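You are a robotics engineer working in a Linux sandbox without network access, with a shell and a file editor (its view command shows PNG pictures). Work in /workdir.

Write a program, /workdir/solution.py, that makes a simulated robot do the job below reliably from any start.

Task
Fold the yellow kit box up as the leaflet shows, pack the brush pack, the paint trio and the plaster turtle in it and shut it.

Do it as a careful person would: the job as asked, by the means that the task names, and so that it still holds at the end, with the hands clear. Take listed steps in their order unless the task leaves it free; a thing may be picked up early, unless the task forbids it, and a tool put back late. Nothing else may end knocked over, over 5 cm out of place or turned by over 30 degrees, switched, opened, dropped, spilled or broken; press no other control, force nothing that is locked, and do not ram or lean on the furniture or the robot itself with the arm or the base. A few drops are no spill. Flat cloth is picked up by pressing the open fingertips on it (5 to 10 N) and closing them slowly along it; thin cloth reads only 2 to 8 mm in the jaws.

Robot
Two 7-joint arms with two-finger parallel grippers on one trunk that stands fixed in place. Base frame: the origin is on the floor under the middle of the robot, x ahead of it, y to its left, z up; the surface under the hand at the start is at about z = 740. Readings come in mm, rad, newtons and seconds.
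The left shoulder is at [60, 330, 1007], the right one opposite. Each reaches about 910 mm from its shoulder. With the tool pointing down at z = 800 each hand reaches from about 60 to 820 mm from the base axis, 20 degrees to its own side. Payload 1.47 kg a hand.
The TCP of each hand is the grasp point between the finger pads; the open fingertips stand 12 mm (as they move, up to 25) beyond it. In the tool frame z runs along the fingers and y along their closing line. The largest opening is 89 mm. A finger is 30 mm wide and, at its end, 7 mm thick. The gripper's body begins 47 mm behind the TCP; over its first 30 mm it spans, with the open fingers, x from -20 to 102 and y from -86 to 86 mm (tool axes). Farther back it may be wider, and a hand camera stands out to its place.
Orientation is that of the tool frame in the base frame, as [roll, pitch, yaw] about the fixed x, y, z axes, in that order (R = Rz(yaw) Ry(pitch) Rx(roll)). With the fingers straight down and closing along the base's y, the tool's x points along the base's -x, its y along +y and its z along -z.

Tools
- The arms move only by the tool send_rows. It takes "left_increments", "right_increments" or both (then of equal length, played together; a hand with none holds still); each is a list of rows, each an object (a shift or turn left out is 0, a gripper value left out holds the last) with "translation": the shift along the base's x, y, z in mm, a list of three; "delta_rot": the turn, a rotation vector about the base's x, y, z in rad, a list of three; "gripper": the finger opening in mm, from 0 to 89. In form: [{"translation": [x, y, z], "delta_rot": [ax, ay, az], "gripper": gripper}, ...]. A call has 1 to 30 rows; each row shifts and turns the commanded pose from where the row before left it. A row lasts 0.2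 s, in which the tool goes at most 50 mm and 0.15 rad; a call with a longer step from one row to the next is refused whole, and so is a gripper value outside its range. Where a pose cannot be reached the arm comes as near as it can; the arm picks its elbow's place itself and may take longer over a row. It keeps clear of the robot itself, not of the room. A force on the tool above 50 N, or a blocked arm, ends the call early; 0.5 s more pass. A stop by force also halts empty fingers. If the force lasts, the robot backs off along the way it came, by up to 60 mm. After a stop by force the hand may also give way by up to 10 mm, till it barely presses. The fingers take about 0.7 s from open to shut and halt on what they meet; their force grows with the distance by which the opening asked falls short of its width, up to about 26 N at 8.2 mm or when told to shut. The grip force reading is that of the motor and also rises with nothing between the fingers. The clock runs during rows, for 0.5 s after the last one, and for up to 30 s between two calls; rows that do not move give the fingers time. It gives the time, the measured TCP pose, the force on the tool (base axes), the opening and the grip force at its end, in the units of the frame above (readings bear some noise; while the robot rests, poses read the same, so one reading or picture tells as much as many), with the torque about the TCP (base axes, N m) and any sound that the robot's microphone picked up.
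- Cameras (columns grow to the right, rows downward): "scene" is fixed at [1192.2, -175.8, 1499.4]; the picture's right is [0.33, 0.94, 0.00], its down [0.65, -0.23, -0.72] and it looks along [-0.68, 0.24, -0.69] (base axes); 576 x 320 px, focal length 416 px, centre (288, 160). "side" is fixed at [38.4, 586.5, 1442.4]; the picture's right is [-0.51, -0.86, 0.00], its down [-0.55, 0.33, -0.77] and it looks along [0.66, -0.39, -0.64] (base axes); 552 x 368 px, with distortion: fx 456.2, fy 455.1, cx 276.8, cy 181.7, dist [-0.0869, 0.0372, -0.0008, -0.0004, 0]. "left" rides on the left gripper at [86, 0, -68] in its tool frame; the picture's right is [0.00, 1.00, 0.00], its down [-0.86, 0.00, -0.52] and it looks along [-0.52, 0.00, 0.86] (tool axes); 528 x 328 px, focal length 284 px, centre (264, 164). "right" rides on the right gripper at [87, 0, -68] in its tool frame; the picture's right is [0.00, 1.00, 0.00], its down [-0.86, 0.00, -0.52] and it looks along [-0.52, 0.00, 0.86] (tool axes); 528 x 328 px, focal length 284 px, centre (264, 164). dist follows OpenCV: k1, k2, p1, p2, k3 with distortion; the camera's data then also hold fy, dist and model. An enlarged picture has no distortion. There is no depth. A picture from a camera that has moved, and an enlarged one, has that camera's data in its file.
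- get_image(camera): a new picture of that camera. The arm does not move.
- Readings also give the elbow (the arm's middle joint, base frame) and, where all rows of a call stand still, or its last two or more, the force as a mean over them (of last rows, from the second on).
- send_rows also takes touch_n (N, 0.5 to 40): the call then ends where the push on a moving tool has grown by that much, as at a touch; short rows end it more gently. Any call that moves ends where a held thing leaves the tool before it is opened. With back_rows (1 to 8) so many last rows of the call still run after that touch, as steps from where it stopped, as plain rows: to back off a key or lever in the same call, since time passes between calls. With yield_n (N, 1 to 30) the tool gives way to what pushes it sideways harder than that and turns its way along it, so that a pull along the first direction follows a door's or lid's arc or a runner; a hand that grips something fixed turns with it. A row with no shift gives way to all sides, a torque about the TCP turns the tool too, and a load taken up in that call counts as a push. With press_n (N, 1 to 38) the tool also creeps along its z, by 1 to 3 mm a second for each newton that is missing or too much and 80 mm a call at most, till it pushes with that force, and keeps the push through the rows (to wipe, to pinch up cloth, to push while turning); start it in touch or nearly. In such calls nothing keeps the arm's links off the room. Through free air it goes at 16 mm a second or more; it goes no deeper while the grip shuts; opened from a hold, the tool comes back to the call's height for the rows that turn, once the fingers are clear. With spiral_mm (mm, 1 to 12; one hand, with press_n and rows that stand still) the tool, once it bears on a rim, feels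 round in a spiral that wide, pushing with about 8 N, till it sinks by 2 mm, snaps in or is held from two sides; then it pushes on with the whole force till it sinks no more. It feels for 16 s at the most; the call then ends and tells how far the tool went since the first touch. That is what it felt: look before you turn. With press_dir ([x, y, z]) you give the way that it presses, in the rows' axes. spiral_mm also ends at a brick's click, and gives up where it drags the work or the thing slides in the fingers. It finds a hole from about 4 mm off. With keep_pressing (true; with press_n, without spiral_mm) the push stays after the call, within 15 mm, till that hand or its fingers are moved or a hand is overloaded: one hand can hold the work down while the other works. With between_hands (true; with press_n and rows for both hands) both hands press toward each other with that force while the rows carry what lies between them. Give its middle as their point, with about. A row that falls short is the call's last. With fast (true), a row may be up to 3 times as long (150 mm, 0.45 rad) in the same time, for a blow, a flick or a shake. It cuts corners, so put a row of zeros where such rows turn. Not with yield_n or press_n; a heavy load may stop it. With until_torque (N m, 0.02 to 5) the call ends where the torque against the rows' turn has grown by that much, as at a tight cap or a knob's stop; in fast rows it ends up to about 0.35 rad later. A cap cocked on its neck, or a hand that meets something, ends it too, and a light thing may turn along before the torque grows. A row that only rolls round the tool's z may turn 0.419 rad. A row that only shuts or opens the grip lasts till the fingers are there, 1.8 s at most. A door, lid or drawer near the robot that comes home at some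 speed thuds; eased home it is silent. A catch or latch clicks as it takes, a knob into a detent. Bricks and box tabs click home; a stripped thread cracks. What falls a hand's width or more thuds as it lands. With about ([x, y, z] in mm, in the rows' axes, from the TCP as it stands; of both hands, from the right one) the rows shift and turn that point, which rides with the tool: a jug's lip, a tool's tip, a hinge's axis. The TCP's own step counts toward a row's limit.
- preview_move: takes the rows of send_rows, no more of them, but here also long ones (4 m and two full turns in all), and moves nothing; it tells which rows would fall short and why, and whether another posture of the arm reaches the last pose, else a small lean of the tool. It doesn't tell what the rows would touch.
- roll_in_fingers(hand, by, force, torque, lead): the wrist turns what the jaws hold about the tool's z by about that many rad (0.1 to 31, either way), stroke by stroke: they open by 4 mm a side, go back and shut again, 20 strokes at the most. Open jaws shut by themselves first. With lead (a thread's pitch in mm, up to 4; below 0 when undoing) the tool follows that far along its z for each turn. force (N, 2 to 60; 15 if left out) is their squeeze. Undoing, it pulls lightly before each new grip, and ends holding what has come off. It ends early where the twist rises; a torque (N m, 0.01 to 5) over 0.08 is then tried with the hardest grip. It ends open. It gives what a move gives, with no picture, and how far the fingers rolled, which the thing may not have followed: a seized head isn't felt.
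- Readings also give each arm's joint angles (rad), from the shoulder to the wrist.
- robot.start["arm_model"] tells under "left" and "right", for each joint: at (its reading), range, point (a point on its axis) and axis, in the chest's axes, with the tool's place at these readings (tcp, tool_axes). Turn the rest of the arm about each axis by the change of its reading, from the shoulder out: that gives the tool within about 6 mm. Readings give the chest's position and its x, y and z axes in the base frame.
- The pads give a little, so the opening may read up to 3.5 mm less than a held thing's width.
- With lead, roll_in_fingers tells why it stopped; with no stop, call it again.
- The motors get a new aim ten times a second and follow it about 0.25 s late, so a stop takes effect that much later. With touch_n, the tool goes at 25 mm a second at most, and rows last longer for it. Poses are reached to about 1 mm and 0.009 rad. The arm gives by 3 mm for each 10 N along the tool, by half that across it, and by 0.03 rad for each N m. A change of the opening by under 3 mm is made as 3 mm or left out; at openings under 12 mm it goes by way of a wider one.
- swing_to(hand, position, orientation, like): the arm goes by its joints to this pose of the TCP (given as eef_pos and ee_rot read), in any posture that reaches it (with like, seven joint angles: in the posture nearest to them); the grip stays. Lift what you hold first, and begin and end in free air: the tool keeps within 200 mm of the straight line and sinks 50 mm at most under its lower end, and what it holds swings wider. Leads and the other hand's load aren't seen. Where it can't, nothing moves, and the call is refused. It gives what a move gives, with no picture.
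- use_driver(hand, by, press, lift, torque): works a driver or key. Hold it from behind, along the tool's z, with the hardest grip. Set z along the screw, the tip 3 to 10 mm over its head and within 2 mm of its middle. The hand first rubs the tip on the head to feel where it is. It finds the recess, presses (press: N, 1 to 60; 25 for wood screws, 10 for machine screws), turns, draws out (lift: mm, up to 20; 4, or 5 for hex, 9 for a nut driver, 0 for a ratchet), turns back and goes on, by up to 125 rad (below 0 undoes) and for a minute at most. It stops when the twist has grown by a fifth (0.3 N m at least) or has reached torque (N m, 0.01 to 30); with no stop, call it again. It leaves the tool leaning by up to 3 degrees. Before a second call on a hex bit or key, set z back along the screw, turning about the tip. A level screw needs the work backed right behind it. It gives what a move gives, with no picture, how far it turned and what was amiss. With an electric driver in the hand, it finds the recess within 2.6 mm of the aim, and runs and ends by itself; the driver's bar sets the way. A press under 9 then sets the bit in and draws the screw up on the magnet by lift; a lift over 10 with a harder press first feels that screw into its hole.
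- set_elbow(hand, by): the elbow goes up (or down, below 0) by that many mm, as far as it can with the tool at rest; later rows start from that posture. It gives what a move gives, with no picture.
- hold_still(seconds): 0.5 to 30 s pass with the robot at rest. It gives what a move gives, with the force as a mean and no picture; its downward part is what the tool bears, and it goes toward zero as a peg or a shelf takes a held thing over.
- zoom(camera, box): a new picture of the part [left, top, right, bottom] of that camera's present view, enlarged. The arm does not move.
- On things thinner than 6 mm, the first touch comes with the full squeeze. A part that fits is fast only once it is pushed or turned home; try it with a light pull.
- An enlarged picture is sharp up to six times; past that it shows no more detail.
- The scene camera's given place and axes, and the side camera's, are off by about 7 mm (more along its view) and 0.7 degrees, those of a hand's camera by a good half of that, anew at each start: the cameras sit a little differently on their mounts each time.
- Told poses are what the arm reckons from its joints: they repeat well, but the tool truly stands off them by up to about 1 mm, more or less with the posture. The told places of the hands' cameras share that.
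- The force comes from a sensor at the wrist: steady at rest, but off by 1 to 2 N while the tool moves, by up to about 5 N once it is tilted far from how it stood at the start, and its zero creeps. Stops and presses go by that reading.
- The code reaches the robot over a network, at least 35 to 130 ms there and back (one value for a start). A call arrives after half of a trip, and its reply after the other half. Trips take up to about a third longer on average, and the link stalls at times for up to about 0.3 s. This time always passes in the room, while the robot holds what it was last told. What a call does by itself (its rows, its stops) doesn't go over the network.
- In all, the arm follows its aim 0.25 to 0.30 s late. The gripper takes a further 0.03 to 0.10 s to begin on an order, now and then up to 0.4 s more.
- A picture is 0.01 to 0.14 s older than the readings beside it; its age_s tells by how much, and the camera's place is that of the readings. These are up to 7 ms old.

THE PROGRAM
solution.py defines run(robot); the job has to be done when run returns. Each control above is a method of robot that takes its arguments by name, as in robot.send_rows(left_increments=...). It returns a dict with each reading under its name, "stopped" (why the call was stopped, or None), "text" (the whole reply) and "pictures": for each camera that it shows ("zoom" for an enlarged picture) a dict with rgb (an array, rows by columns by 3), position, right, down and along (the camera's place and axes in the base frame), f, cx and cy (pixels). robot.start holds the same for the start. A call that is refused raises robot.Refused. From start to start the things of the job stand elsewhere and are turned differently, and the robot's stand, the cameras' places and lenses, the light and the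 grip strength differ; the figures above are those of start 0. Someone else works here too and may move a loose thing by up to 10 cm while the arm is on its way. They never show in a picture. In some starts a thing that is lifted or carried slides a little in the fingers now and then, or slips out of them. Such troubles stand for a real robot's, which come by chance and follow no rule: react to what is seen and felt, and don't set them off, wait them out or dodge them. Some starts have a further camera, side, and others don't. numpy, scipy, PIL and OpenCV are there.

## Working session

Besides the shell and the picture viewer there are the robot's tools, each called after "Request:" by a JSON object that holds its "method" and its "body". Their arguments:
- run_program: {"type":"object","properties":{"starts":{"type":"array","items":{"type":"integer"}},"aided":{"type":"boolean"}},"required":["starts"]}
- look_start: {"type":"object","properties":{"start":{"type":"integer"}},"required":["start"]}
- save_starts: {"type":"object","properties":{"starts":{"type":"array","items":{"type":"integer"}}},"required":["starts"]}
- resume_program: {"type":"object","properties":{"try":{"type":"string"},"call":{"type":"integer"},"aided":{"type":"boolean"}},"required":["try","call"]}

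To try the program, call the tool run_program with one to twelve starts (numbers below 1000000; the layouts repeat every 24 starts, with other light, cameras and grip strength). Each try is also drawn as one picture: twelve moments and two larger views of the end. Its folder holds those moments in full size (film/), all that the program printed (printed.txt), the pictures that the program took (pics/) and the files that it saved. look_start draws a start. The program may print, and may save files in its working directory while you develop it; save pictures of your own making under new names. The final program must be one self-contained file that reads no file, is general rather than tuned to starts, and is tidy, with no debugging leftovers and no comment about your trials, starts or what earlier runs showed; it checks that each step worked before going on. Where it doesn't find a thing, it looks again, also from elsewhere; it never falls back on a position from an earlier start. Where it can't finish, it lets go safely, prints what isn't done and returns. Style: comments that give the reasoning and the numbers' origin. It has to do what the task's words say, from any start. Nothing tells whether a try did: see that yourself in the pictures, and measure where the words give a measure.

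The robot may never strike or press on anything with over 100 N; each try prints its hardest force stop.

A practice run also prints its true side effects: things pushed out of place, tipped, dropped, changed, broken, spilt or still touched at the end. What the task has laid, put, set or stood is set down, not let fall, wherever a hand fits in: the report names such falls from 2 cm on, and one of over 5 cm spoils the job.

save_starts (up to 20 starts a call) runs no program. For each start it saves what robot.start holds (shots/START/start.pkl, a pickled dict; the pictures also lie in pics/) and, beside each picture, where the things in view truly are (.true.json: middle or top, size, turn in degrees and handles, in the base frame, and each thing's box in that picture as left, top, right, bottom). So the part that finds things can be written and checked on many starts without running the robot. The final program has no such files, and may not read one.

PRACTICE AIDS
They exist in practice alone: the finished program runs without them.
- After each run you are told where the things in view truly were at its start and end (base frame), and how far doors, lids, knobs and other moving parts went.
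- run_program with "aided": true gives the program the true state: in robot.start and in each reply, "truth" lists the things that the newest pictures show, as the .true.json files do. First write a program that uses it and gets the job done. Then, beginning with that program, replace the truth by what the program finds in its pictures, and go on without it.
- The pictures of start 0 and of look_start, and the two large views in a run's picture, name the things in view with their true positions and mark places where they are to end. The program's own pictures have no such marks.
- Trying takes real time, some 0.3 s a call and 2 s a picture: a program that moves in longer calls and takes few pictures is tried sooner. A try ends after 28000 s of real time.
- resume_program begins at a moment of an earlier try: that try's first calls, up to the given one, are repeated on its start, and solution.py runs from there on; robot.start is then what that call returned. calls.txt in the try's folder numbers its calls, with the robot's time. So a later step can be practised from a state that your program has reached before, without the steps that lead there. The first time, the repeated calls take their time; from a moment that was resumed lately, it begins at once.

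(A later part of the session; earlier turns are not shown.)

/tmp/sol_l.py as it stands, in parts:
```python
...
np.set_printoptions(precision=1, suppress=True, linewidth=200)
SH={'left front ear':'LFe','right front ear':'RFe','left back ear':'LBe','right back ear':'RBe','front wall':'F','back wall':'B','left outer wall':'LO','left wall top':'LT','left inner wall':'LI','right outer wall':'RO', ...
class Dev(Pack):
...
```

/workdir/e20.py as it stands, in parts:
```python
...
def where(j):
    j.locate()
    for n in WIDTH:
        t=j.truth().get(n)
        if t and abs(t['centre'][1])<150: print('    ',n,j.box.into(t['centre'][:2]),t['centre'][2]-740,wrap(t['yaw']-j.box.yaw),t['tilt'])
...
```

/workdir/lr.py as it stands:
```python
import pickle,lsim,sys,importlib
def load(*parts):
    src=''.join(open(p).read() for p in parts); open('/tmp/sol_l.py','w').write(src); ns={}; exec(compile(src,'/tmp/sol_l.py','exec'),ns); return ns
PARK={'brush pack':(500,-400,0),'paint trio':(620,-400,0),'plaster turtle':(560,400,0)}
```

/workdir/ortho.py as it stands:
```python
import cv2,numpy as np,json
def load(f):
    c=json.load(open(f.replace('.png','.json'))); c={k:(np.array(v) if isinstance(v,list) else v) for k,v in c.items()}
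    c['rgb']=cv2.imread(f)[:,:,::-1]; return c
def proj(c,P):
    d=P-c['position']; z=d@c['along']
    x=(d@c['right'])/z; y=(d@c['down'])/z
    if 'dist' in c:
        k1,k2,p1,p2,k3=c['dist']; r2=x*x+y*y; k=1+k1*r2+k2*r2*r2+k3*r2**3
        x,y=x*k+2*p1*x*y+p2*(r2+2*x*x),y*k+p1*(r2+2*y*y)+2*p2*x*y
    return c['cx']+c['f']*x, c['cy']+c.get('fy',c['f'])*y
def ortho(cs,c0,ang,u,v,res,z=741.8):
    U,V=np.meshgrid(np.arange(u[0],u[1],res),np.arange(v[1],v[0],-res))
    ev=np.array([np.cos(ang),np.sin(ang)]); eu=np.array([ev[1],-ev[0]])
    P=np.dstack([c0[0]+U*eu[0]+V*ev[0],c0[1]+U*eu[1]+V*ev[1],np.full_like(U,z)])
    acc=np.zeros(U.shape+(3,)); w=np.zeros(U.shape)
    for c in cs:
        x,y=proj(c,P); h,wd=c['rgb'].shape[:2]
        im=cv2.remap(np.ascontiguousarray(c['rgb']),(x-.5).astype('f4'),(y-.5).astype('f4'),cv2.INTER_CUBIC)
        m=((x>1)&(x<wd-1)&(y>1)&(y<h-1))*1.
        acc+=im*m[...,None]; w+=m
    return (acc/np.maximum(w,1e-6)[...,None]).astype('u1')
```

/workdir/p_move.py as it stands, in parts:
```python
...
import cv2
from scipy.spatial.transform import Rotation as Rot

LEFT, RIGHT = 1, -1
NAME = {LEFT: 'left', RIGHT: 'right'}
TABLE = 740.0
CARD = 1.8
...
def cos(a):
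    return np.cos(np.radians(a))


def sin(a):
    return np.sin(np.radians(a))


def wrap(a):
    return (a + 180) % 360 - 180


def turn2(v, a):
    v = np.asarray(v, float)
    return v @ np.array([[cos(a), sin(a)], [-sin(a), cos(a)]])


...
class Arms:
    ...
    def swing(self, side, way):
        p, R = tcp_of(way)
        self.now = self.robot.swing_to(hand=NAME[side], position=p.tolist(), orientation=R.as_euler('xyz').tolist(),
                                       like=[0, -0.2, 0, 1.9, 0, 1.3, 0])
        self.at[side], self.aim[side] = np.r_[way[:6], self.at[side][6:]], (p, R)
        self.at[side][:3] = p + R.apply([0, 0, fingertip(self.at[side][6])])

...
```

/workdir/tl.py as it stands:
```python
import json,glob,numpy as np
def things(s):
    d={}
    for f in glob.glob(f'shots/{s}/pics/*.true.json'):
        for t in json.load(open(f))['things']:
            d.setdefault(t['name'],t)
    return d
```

```bash
cd /workdir; cat > p_see.py <<'EOF'


def mirrored(outline, sx, sy):
    return [(sx * X, sy * Y) for X, Y in outline]


def panels():
    """The flat blank: name -> (parent, a point on the crease, the way out from the crease, outline)."""
    def both(half):
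        return half + mirrored(half, 1, -1)[::-1]
    ear = [(54.4, 88.5), (54.4, 131.5), (58, 135.3), (90.5, 135.3), (105, 111), (106.3, 88.5)]
    wing = [(-109.5, 82.5), (-111, 91), (-120, 105), (-134, 118), (-153, 129.4), (-188, 129.4), (-204.2, 82.5)]
    table = {'base': (None, (0, 0), (1, 0), both([(-52, 90.8), (52, 90.8)])),
             'front': ('base', (52, 0), (1, 0), both([(52, 88.5), (107.2, 88.5), (107.2, 10.5), (99, 6)])),
             'back': ('base', (-52, 0), (-1, 0), both([(-108.2, 88.5), (-52, 88.5)])),
             'lid': ('back', (-108.2, 0), (-1, 0), both([(-209.6, 82.5), (-108.2, 82.5)])),
             'tuck': ('lid', (-209.6, 0), (-1, 0), both([(-209.6, 78), (-240, 78), (-252, 73), (-260, 58)]))}
    for s in NAME:
        for name, parent, Y, outline in (
                ('front ear', 'front', 88.5, ear), ('back ear', 'back', 88.5, mirrored(ear, -1, 1)), ('wing', 'lid', 82.5, wing),
                ('outer', 'base', 90.8, [(-52, 90.8), (52, 90.8), (52, 146.8), (-52, 146.8)]),
                ('top', ('outer', s), 146.8, [(-49.5, 146.8), (49.5, 146.8), (49.5, 151.7), (-49.5, 151.7)]),
                ('inner', ('top', s), 151.7, [(-49.3, 151.7), (49.3, 151.7), (46.7, 205.3), (-46.7, 205.3)])):
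            table[name, s] = parent, (0, s * Y), (0, s), mirrored(outline, 1, s)
    return table


PANELS = panels()


def folded(angles):
    """The corners of each panel in the box's frame, with the creases at these angles."""
    placed, parts = {None: (np.eye(3), np.array([0, 0, CARD / 2]))}, []
    for name, (parent, crease, out, outline) in PANELS.items():
        R, t = placed[parent]
        bend = cv2.Rodrigues(np.radians(angles.get(name, 0.)) * np.array([out[1], -out[0], 0.]))[0]
        pivot = np.array([*crease, 0.])
        R, t = placed[name] = R @ bend, t + R @ (pivot - bend @ pivot)
        parts.append(np.array(outline) @ R[:, :2].T + t)
    return parts


def ring(X, Y, Z, a, b=None):
    t = np.arange(0, 360, 30)
    return np.c_[X + a * cos(t), Y + (b or a) * sin(t), np.full(12, Z)]


def ball(X, Y, Z, a, b, c):
    return np.vstack([ring(X, Y, Z + c * sin(t), a * cos(t), b * cos(t)) for t in (-35, 0, 35, 70)])


BRUSH, PAINT, TURTLE = 'brush pack', 'paint trio', 'plaster turtle'
SOLIDS = {BRUSH: [np.array([(X, Y, Z) for X in (-57.5, 57.5) for Y in (-11, 11) for Z in (0, 16)])],
          PAINT: [np.vstack([ring(X, 0, 0, 10), ring(X, 0, 18, 11)]) for X in (-26, 0, 26)],
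          TURTLE: [ball(0, 0, 8, 22, 19, 11), ball(27.5, 0, 7, 7.5, 6.5, 6)]
          + [ball(X, Y, 4, 6, 6, 4) for X in (-13, 13) for Y in (-18, 18)]}


class View:
    """A picture of a hand's camera, sorted into colours."""

    def __init__(self, side, picture, fix):
        self.side, self.picture = side, picture
        self.correct(fix)
        rgb = picture['rgb'].astype(np.float32)
        self.warmth = 2 * rgb[..., 0] - rgb[..., 1] - rgb[..., 2]
        R, G, B = cv2.split(cv2.GaussianBlur(rgb, (0, 0), .7) + 4)
        r, b, lit = np.log(R / G), np.log(B / G), R + G + B > 130
        self.yellow = lit & (b < -.6) & (r > .02) & (r < .55)
        self.table = lit & (r + b < -.2) & (r < -.05) & (r > -.5) & (b > -.45) & (b < .02)
        self.blue = lit & (b > .3) & (r < -.25)
        self.red = lit & (r > .65)
        self.green = lit & (r < -.55) & (b < -.25)
        shade = np.median(G[self.table]) if self.table.sum() > 500 else 110
        self.white = (np.abs(r + b) < .3) & (r > -.12) & (r < .2) & (R > 1.1 * shade)

    def correct(self, fix):
        axes = np.column_stack([self.picture[k] for k in ('right', 'down', 'along')])
        self.eye, self.axes = self.picture['position'] + axes @ fix[:3], axes @ Rot.from_rotvec(np.radians(fix[3:])).as_matrix()
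        self.f, self.centre = self.picture['f'], np.array([self.picture['cx'], self.picture['cy']]) - .5

    def project(self, points):
        p = (points - self.eye) @ self.axes
        return self.centre + self.f * p[..., :2] / np.maximum(p[..., 2:], 10)

    def cast(self, pixel, Z):
        ray = self.axes @ np.r_[(pixel - self.centre) / self.f, 1]
        return self.eye + ray * (TABLE + Z - self.eye[2]) / min(ray[2], -1e-6)

    def sample(self, image, pixels, blend=cv2.INTER_LINEAR):
        return cv2.remap(image.astype(np.float32), pixels.astype(np.float32), None, blend, borderValue=np.nan)

    def silhouette(self, parts):
        mask = np.zeros(self.warmth.shape, np.uint8)
        for part in parts:
            cv2.fillConvexPoly(mask, cv2.convexHull(np.int32(self.project(part) * 16)), 1, shift=4)
        return mask

    def edges(self, parts, reach):
        """Where the card's outline truly runs: (which rim points, the way outward in the picture, the pixels found)."""
        points, along, _ = rim(parts)
        pixels = self.project(points)
        normal = (self.project(points + along) - pixels)[:, ::-1] * [1, -1]
        normal /= np.linalg.norm(normal, axis=1, keepdims=True) + 1e-9

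        def across(image, offsets):
            return self.sample(image, pixels[:, None] + normal[:, None] * np.asarray(offsets)[..., None])
        covered = across(self.silhouette(parts), [-5, -2.5, 2.5, 5])
        sign = np.where(covered[:, :2].sum(1) == 2, 1, -1)
        outline = np.abs(covered @ [1, 1, -1, -1]) == 2
        normal *= sign[:, None]
        offsets = np.arange(-reach, reach + .1, .5)
        drop = across(self.warmth, offsets - 1) - across(self.warmth, offsets + 1)
        drop = np.nan_to_num(drop)
        weight = np.maximum(drop - .6 * drop.max(1, keepdims=True), 0) * (np.abs(offsets - offsets[drop.argmax(1), None]) < 2)
        at = weight @ offsets / (weight.sum(1) + 1e-9)
        yellow = across(self.yellow, at[:, None] + [-3, 3])
        good = outline & (drop.max(1) > 40) & (np.abs(at) < reach - .7) & (yellow[:, 0] > .5) & (yellow[:, 1] < .5)
        return good, normal[good], (pixels + normal * at[:, None])[good]


def rim_weights():
    """Points every 5 mm along the panels' edges, as weights on their corners; likewise the edges' and the faces' directions."""
    rows, first = [], 0
    total = sum(len(p[3]) for p in PANELS.values())
    for *_, outline in PANELS.values():
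        corner = np.eye(total)[first:first + len(outline)]
        first += len(outline)
        for i in range(len(outline)):
            length = np.linalg.norm(np.subtract(outline[i], outline[i - 1]))
            for d in np.arange(3, length - 2.5, 5):
                along = (corner[i] - corner[i - 1]) / length
                rows.append([corner[i - 1] + d * along, along, corner[i] - corner.mean(0)])
    return np.swapaxes(rows, 0, 1)


RIM = rim_weights()


def rim(parts):
    points, along, out = RIM @ np.vstack(parts)
    face = np.cross(along, out)
    return points, along, face / np.linalg.norm(face, axis=1, keepdims=True)


def placed(parts, pose, Z=0):
    R = Rot.from_euler('z', pose[2], degrees=True).as_matrix()
    return [part @ R.T + [pose[0], pose[1], TABLE + Z] for part in parts]


def climb(score, x, steps, rounds):
    """Raise score(x) one number at a time, in steps that are halved from round to round."""
    x, best = np.array(x, float), score(x)
    for k in range(rounds):
        for _ in range(8):
            before = best
            for step in np.diag(steps) / 2 ** k:
                for trial in (x + step, x - step):
                    value = score(trial)
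                    if value > best:
                        x, best = trial, value
                        break
            if best == before:
                break
    return x, best


def fit_edges(views, parts_of, x, slack, fixes_of=None, reaches=(7, 4, 3)):
    """Least squares on the card's outline; x may leave its first value by about `slack`. Gives x, its errors and the edge count."""
    first = x = np.array(x, float)
    for reach in reaches:
        def prepare(x):
            if fixes_of:
                for view in views:
                    view.correct(fixes_of(x)[view.side])
            return parts_of(x)
        parts = prepare(x)
        found = [view.edges(parts, reach) for view in views]

        def misfit(x):
            points, _, face = rim(prepare(x))
            out = []
            for view, (good, normal, pixels) in zip(views, found):
                faces = [((view.project(points[good] + k * CARD * face[good]) - pixels) * normal).sum(1) for k in (-.5, .5)]
                out.append(np.maximum(*faces))
            out = np.concatenate(out)
            return np.r_[.5 * out / (1 + (out / (reach / 4)) ** 2) ** .45, (x - first) / slack]
        fit = least_squares(misfit, x, diff_step=None, method='trf', x_scale=slack, max_nfev=12)
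        x = fit.x
    prepare(x)
    return x, np.sqrt(np.diag(np.linalg.inv(fit.jac.T @ fit.jac))), fit.fun[:-len(x)]


CELL = 4
GRID = np.dstack([*np.meshgrid(np.arange(150, 1100., CELL), np.arange(-700, 700., CELL)), np.full((350, 238), TABLE)])


def plan(views, colour):
    """Which cells of the table some view shows in this colour."""
    return np.any([view.sample(getattr(view, colour), view.project(GRID)) > .5 for view in views], axis=0)


def footprint(parts, origin=GRID[0, 0, :2], size=GRID.shape[:2]):
    mask = np.zeros(size, np.uint8)
    for part in parts:
        cv2.fillConvexPoly(mask, cv2.convexHull(np.int32((part[:, :2] - origin) / CELL * 16)), 1, shift=4)
    return mask


def find_blank(views):
    """The pose of the flat blank, by trying every heading; None if too little of it shows."""
    evidence = np.float32(plan(views, 'yellow')) - plan(views, 'table')
    evidence, best = np.pad(evidence, 70), (0, None)
    for yaw in range(-180, 180, 3):
        shape = np.float32(footprint(placed(folded({}), (0, 0, yaw)), -70 * CELL, (141, 141)))
        _, score, _, (column, row) = cv2.minMaxLoc(cv2.matchTemplate(evidence, shape, cv2.TM_CCORR) / shape.sum())
        best = max(best, (score, (*GRID[row, column, :2], yaw)), key=lambda b: b[0])
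    return best[1] if best[0] > .6 else None


def find_thing(view, name, Z=0):
    """Where the thing may lie in this view: a list of (how well its shape fits, its pose), the best first."""
    seed, own, least, most = {BRUSH: (view.blue, view.blue, 700, 7000), TURTLE: (view.white, view.white, 900, 4000),
                              PAINT: (view.red, view.red | view.white | view.green, 50, 900)}[name]
    evidence = np.float32(own) - view.table - (view.yellow if name != PAINT else 0)
    _, _, stats, centres = cv2.connectedComponentsWithStats(cv2.morphologyEx(np.uint8(seed), cv2.MORPH_CLOSE, np.ones((3, 3))))
    found = []
    for (*_, count), centre in zip(stats[1:], centres[1:]):
        spot = view.cast(centre, Z + 12)
        area = count * ((spot - view.eye) @ view.axes[:, 2] / view.f) ** 2
        if not least < area < most or np.linalg.norm(spot - view.eye) > 900:
            continue

        def score(pose):
            return cv2.sumElems(evidence * view.silhouette(placed(SOLIDS[name], pose, Z)))[0]
        lead = 26 if name == PAINT else 0
        starts = [(*(spot[:2] + turn2([lead, 0], yaw)), yaw) for yaw in range(0, 180 if name == BRUSH else 360, 15)]
        starts = sorted((climb(score, pose, [4, 4, 6], 1) for pose in starts), key=lambda c: -c[1])[:3]
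        pose, best = max((climb(score, pose, [2, 2, 4], 3) for pose, _ in starts), key=lambda c: c[1])
        found.append((best / max(view.silhouette(placed(SOLIDS[name], pose, Z)).sum(), 1), pose))
    return sorted(found, key=lambda f: -f[0])
EOF
sed -i 's/^from scipy.spatial.transform/from scipy.optimize import least_squares\nfrom scipy.spatial.transform/' p_move.py
cat > vt.py <<'EOF'
from lr import *
import glob,json,time,sys
from ortho import load as loadpic
from tl import things
globals().update(load('p_move.py','p_see.py'))
np.set_printoptions(precision=2,suppress=True,linewidth=200)
def views(d,first=1):
    fs=sorted(f for f in glob.glob(f'{d}/pics/*.png') if '/000' not in f and ('left' in f or 'right' in f))
    return [View(LEFT if 'left' in f else RIGHT,loadpic(f),np.zeros(6)) for f in fs]
def tpose(s):
    t=things(s%24); b=t['yellow kit box']; P=[];Q=[]
    return np.array([*b['centre'][:2],wrap(b['yaw']-90)])
FLAT=folded({})
def calib(V,pose):
    x,e,r=fit_edges(V,lambda x:placed(FLAT,x),np.r_[pose,np.zeros(12)],np.r_[30,30,10,[4,4,4,.4,.4,.4]*2],lambda x:{LEFT:x[3:9],RIGHT:x[9:]},(12,7,4,3))
    return x,e,r
EOF
cat > vt1.py <<'EOF'
from vt import *
out={}
for d in sorted(glob.glob('runs/055*')):
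    s=int(d.split('start')[1]); V=views(d); t0=time.time(); p=find_blank(V[:6]); t1=time.time(); T=tpose(s)
    x,e,r=calib(V[:10],p); x6,e6,_=calib(V[:6],p); out[s]=x
    print(s,np.array(p)-T,x[:3]-T,x[3:],f'n={len(r)} rms={2*r.std():.2f} t={t1-t0:.1f},{time.time()-t1:.1f}'); print('    survey only',x6-x)
print(e,e6); pickle.dump(out,open('/tmp/cal.pkl','wb'))
EOF
python3 vt1.py
```

```text
24 [ 3.  1. -1.] [ 1.23 -0.36 -0.27] [-0.67  1.99  3.79 -0.22  0.3  -0.25 -4.62 -1.12  5.57 -0.08 -0.5   0.04] n=1464 rms=0.38 t=0.2,1.3
    survey only [ 0.24  0.18 -0.17  3.21  1.27  0.07  0.17 -0.28  0.02 -1.18  2.77 -0.26  0.17  0.12  0.28]
25 [-3. -2. -1.] [-0.07  1.46  0.2 ] [-0.03 -2.01  0.92  0.02  0.17  0.42 -5.72  0.27  2.66 -0.19 -0.46  0.09] n=1455 rms=0.36 t=0.2,1.3
    survey only [-0.11 -0.08 -0.02  2.83  1.65  0.21  0.14 -0.27 -0.05 -2.6   2.67  0.29  0.2   0.23  0.1 ]
29 [-5.  1.  0.] [-1.04  1.59 -0.2 ] [-2.1  -2.18 -1.21 -0.13  0.14 -0.01 -1.13  3.41 -0.51  0.31 -0.3   0.34] n=1491 rms=0.36 t=0.2,1.2
    survey only [ 0.25  0.21 -0.05  2.49  0.68  0.37  0.07 -0.19  0.02  0.17 -1.2   1.06 -0.13 -0.07  0.04]
32 [-4.  0.  0.] [ 0.25  0.29 -0.2 ] [ 3.74 -2.2   4.86 -0.52  0.27 -0.13 -3.13 -0.38  0.27  0.12  0.16 -0.41] n=1427 rms=0.35 t=0.2,1.1
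    survey only [ 0.14 -0.48  0.05  1.82  4.21 -2.12  0.44 -0.23 -0.13  1.02  0.52  0.81  0.09 -0.1  -0.04]
33 [-6.  0.  0.] [-0.76  0.95  0.01] [-2.72 -1.81  5.58  0.07  0.59 -0.51 -0.8  -3.95  8.2   0.07 -0.07 -0.  ] n=1491 rms=0.36 t=0.2,1.2
    survey only [-0.7  -1.05  0.09  4.09  2.55 -2.8   0.21 -0.41  0.02 -2.27  2.03  0.36  0.26  0.27  0.01]
34 [-4. -6.  2.] [ 0.86 -0.3  -0.02] [ 0.55 -4.02 -5.22 -0.38  0.46  0.67 -3.12 -0.77 -5.91 -0.02 -0.34  0.31] n=1493 rms=0.35 t=0.2,1.1
    survey only [ 0.74 -0.76  0.1   2.87  4.76 -2.39  0.37 -0.31 -0.38 -1.34  1.35  1.1   0.22  0.1  -0.02]
38 [ 2.  1. -1.] [ 1.49  1.38 -0.26] [-1.43 -3.07  1.75 -0.18  0.1  -0.01 -3.   -4.8   0.59 -0.25 -0.2   0.04] n=1483 rms=0.35 t=0.2,1.2
    survey only [ 0.44 -0.07 -0.07  1.3   1.6   0.07  0.18 -0.11 -0.03 -0.97  3.65  0.14  0.34  0.09  0.21]
40 [ 4. -2. -1.] [ 1.31 -1.37 -0.33] [-5.07 -4.84  0.02 -0.21 -0.11  0.18  0.75 -3.84  3.97 -0.7  -0.06  0.11] n=1488 rms=0.36 t=0.2,1.2
    survey only [ 0.49  1.27 -0.29  2.28  5.28 -0.86  0.48 -0.2  -0.07 -0.45  4.99 -0.15  0.43 -0.02  0.31]
42 [1. 1. 1.] [ 0.47  0.86 -0.3 ] [-2.52 -2.01  8.71 -0.2   0.2   0.09  1.49 -4.13 -2.58  0.13 -0.15 -0.02] n=1493 rms=0.37 t=0.2,1.2
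    survey only [-0.25 -0.37 -0.1   3.19  1.9  -0.86  0.19 -0.35 -0.05 -2.15  2.47 -1.63  0.25  0.24  0.12]
45 [-2.  9.  1.] [-0.03 -0.37 -0.14] [ 2.26  3.12 -1.26 -0.53  0.6  -0.06  0.78 -1.26  8.37 -0.05  0.07 -0.08] n=1475 rms=0.33 t=0.2,1.2
    survey only [ 0.16 -0.71 -0.05  3.03  4.33  0.17  0.29 -0.22  0.08 -0.44  2.12  0.55  0.24  0.08  0.01]
46 [ 0.  4. -1.] [ 0.1  -0.98 -0.39] [ 1.85  3.07 -5.86 -0.43  0.37  0.39  1.5  -1.61 -5.56 -0.14  0.08 -0.04] n=1502 rms=0.29 t=0.2,1.1
    survey only [ 0.16 -0.37  0.15  2.64  1.85 -0.03  0.08 -0.24 -0.18 -0.93  0.15  0.82  0.05  0.03 -0.09]
47 [-2. -1.  0.] [-0.75 -1.17 -0.35] [-2.66  0.92 -5.11  0.21  0.26 -0.17 -2.6   0.79  3.15  0.51 -0.21 -0.4 ] n=1490 rms=0.38 t=0.2,1.2
    survey only [ 0.59 -1.29  0.16  2.58  1.81  4.26 -0.13 -0.13 -0.13 -0.36 -2.26  0.73 -0.16  0.06 -0.15]
[0.23 0.24 0.07 0.62 0.57 0.28 0.09 0.08 0.07 0.65 0.64 0.3  0.09 0.08 0.07] [0.4  0.35 0.1  1.86 1.87 1.55 0.2  0.2  0.11 1.35 1.59 0.72 0.17 0.16 0.11]
```

```bash
cd /workdir && ls && cat mk.sh && cat p_move.py
```

```text
__pycache__
dev.py
e1.py
e10.py
e11.py
e12.py
e13.py
e14.py
e15.py
e16.py
e17.py
e18.py
e19.py
e2.py
e20.py
e21.py
e22.py
e3.py
e4.py
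e5.py
e6.py
e7.py
e8.py
e9.py
film.py
lay.py
lib.py
log.json
lr.py
lsim.py
lsim_old.py
mk.sh
ortho.py
p_fold.py
p_fold_old.py
p_move.py
p_pack.py
p_see.py
pics
pp.sh
runs
sheet.py
shots
solution.py
start0
t1.py
t2.py
t3.py
t4.py
tl.py
v
vt.py
vt1.py
#!/bin/bash
cat "$@" > /workdir/solution.py; python3 -m py_compile /workdir/solution.py
import re

import numpy as np
import cv2
from scipy.optimize import least_squares
from scipy.spatial.transform import Rotation as Rot

LEFT, RIGHT = 1, -1
NAME = {LEFT: 'left', RIGHT: 'right'}
TABLE = 740.0
CARD = 1.8


class Trouble(Exception):
    """A step could not be done."""


def cos(a):
    return np.cos(np.radians(a))


def sin(a):
    return np.sin(np.radians(a))


def wrap(a):
    return (a + 180) % 360 - 180


def turn2(v, a):
    v = np.asarray(v, float)
    return v @ np.array([[cos(a), sin(a)], [-sin(a), cos(a)]])


def fingertip(g):
    """How far the fingertips stand beyond the TCP: they ride on 55 mm links."""
    return np.sqrt(55 ** 2 - (g / 2 - 9) ** 2) - 29.8


def attitude(az, lean):
    return Rot.from_rotvec(np.radians([-lean[1], lean[0], 0])) * Rot.from_euler('xz', [180, az], degrees=True)


def tcp_of(w):
    """A way point is [x, y, z, az, lean x, lean y, opening, pad]."""
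    R = attitude(w[3], w[4:6])
    return w[:3] - R.apply([0, w[7] * w[6] / 2, fingertip(w[6])]), R


class Frame:
    def __init__(self, x=0., y=0., yaw=0.):
        self.xy, self.yaw = np.array([x, y], float), float(yaw)

    def out(self, p):
        return self.xy + turn2(p, self.yaw)

    def into(self, p):
        return turn2(np.asarray(p, float) - self.xy, -self.yaw)

    def way(self, side, X, Y, Z, az=0, lean=(0, 0), g=0, pad=0):
        return np.array([*self.out([X, side * Y]), TABLE + Z, side * az + self.yaw,
                         *turn2([lean[0], side * lean[1]], self.yaw), g, side * pad])


ROOM = Frame()


class Arms:
    def __init__(self, robot):
        self.robot, self.now = robot, robot.start
        self.at, self.aim, self.heard = {}, {}, ''
        for side in NAME:
            self.at[side] = np.array([0, 0, 0, side * 45, 0, 0, self.read(side, 'grip_width'), 0.])
            self.resync(side)

    def read(self, side, what):
        return np.asarray(self.now[f'{NAME[side]}_{what}'], float)

    def pose(self, side):
        return self.read(side, 'eef_pos'), Rot.from_euler('xyz', self.read(side, 'ee_rot'))

    def measured(self, side):
        p, R = self.pose(side)
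        w = self.at[side].copy()
        up = -R.apply([0, 0, 1])
        w[4:6] = up[:2] * np.degrees(np.arccos(np.clip(up[2], -1, 1))) / max(np.hypot(*up[:2]), 1e-9)
        x = (Rot.from_rotvec(np.radians([w[5], -w[4], 0])) * R).apply([1, 0, 0])
        w[3] += wrap(np.degrees(np.arctan2(x[1], x[0])) - w[3])
        w[:3] = p + R.apply([0, w[7] * w[6] / 2, fingertip(w[6])])
        return w

    def resync(self, side):
        self.at[side], self.aim[side] = self.measured(side), self.pose(side)
        self.at[side][6] += 1e-6

    def go(self, paths, step=45, turn=8, carrying=False, **options):
        tracks = {s: [] for s in paths}
        for i in range(max(len(p) for p in paths.values())):
            legs = {s: (tracks[s][-1] if tracks[s] else self.at[s], p[min(i, len(p) - 1)]) for s, p in paths.items()}
            n = 1
            while True:
                cut = {s: np.linspace(a, b, n + 1) for s, (a, b) in legs.items()}
                if all(self.short(c, step, turn) for c in cut.values()):
                    break
                n += 1
            for s in paths:
                tracks[s] += list(cut[s][1:])
        done, count = 0, len(next(iter(tracks.values())))
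        while done < count:
            rows = {NAME[s] + '_increments': [self.row(s, w) for w in track[done:done + 30]] for s, track in tracks.items()}
            self.now = self.robot.send_rows(**rows, **options)
            self.heard += self.now.get('heard', '')
            self.short_of = [f'{k}: {v}' for k, v in self.now.items() if 'reach' in k]
            stop = self.now['stopped'] or ''
            if stop or self.short_of:
                for s in NAME if stop else paths:
                    self.resync(s)
                if carrying or 'held thing' not in stop:
                    return False
                # Card that slides off the fingers counts as a lost load: go on with the row that was broken off.
                done += max(int(re.search(r'row (\d+)', stop).group(1)) - 1, 1)
                print('resume', done)
                return done >= count or self.go({s: track[done:] for s, track in tracks.items()}, step + 1, turn + .2, **options)
            done += 30
        return True

    def row(self, side, w):
        p, R = tcp_of(w)
        row = {'translation': (p - self.aim[side][0]).tolist(), 'delta_rot': (R * self.aim[side][1].inv()).as_rotvec().tolist()}
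        if w[6] != self.at[side][6]:
            row['gripper'] = round(float(w[6]), 2)
        self.at[side], self.aim[side] = w, (p, R)
        return row

    @staticmethod
    def short(ways, step, turn):
        poses = [tcp_of(w) for w in ways]
        return np.abs(ways[1, 3:6] - ways[0, 3:6]).max() < 30 and all(
            np.linalg.norm(q[0] - p[0]) <= step and np.degrees((q[1] * p[1].inv()).magnitude()) <= turn
            for p, q in zip(poses, poses[1:]))

    def swing(self, side, way):
        p, R = tcp_of(way)
        self.now = self.robot.swing_to(hand=NAME[side], position=p.tolist(), orientation=R.as_euler('xyz').tolist(),
                                       like=[0, -0.2, 0, 1.9, 0, 1.3, 0])
        self.at[side], self.aim[side] = np.r_[way[:6], self.at[side][6:]], (p, R)
        self.at[side][:3] = p + R.apply([0, 0, fingertip(self.at[side][6])])

    def move(self, side, *ways, **options):
        self.both({side: ways}, **options)

    def both(self, paths, **options):
        if not self.go(paths, **options):
            raise Trouble(f'a move was cut short ({self.now["stopped"] or self.short_of})')

    def raised(self, side, dz=0, z=None, g=None):
        w = self.at[side].copy()
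        w[2] = w[2] + dz if z is None else TABLE + z
        if g is not None:
            w[6] = g
        return w

    def grip(self, side, g):
        """Work the fingers with the TCP at rest."""
        self.now = self.robot.send_rows(**{NAME[side] + '_increments': [{'gripper': float(g)}]})
        w, (p, R) = self.at[side].copy(), self.aim[side]
        w[6] = g
        w[:3] = p + R.apply([0, w[7] * g / 2, fingertip(g)])
        self.at[side] = w
```

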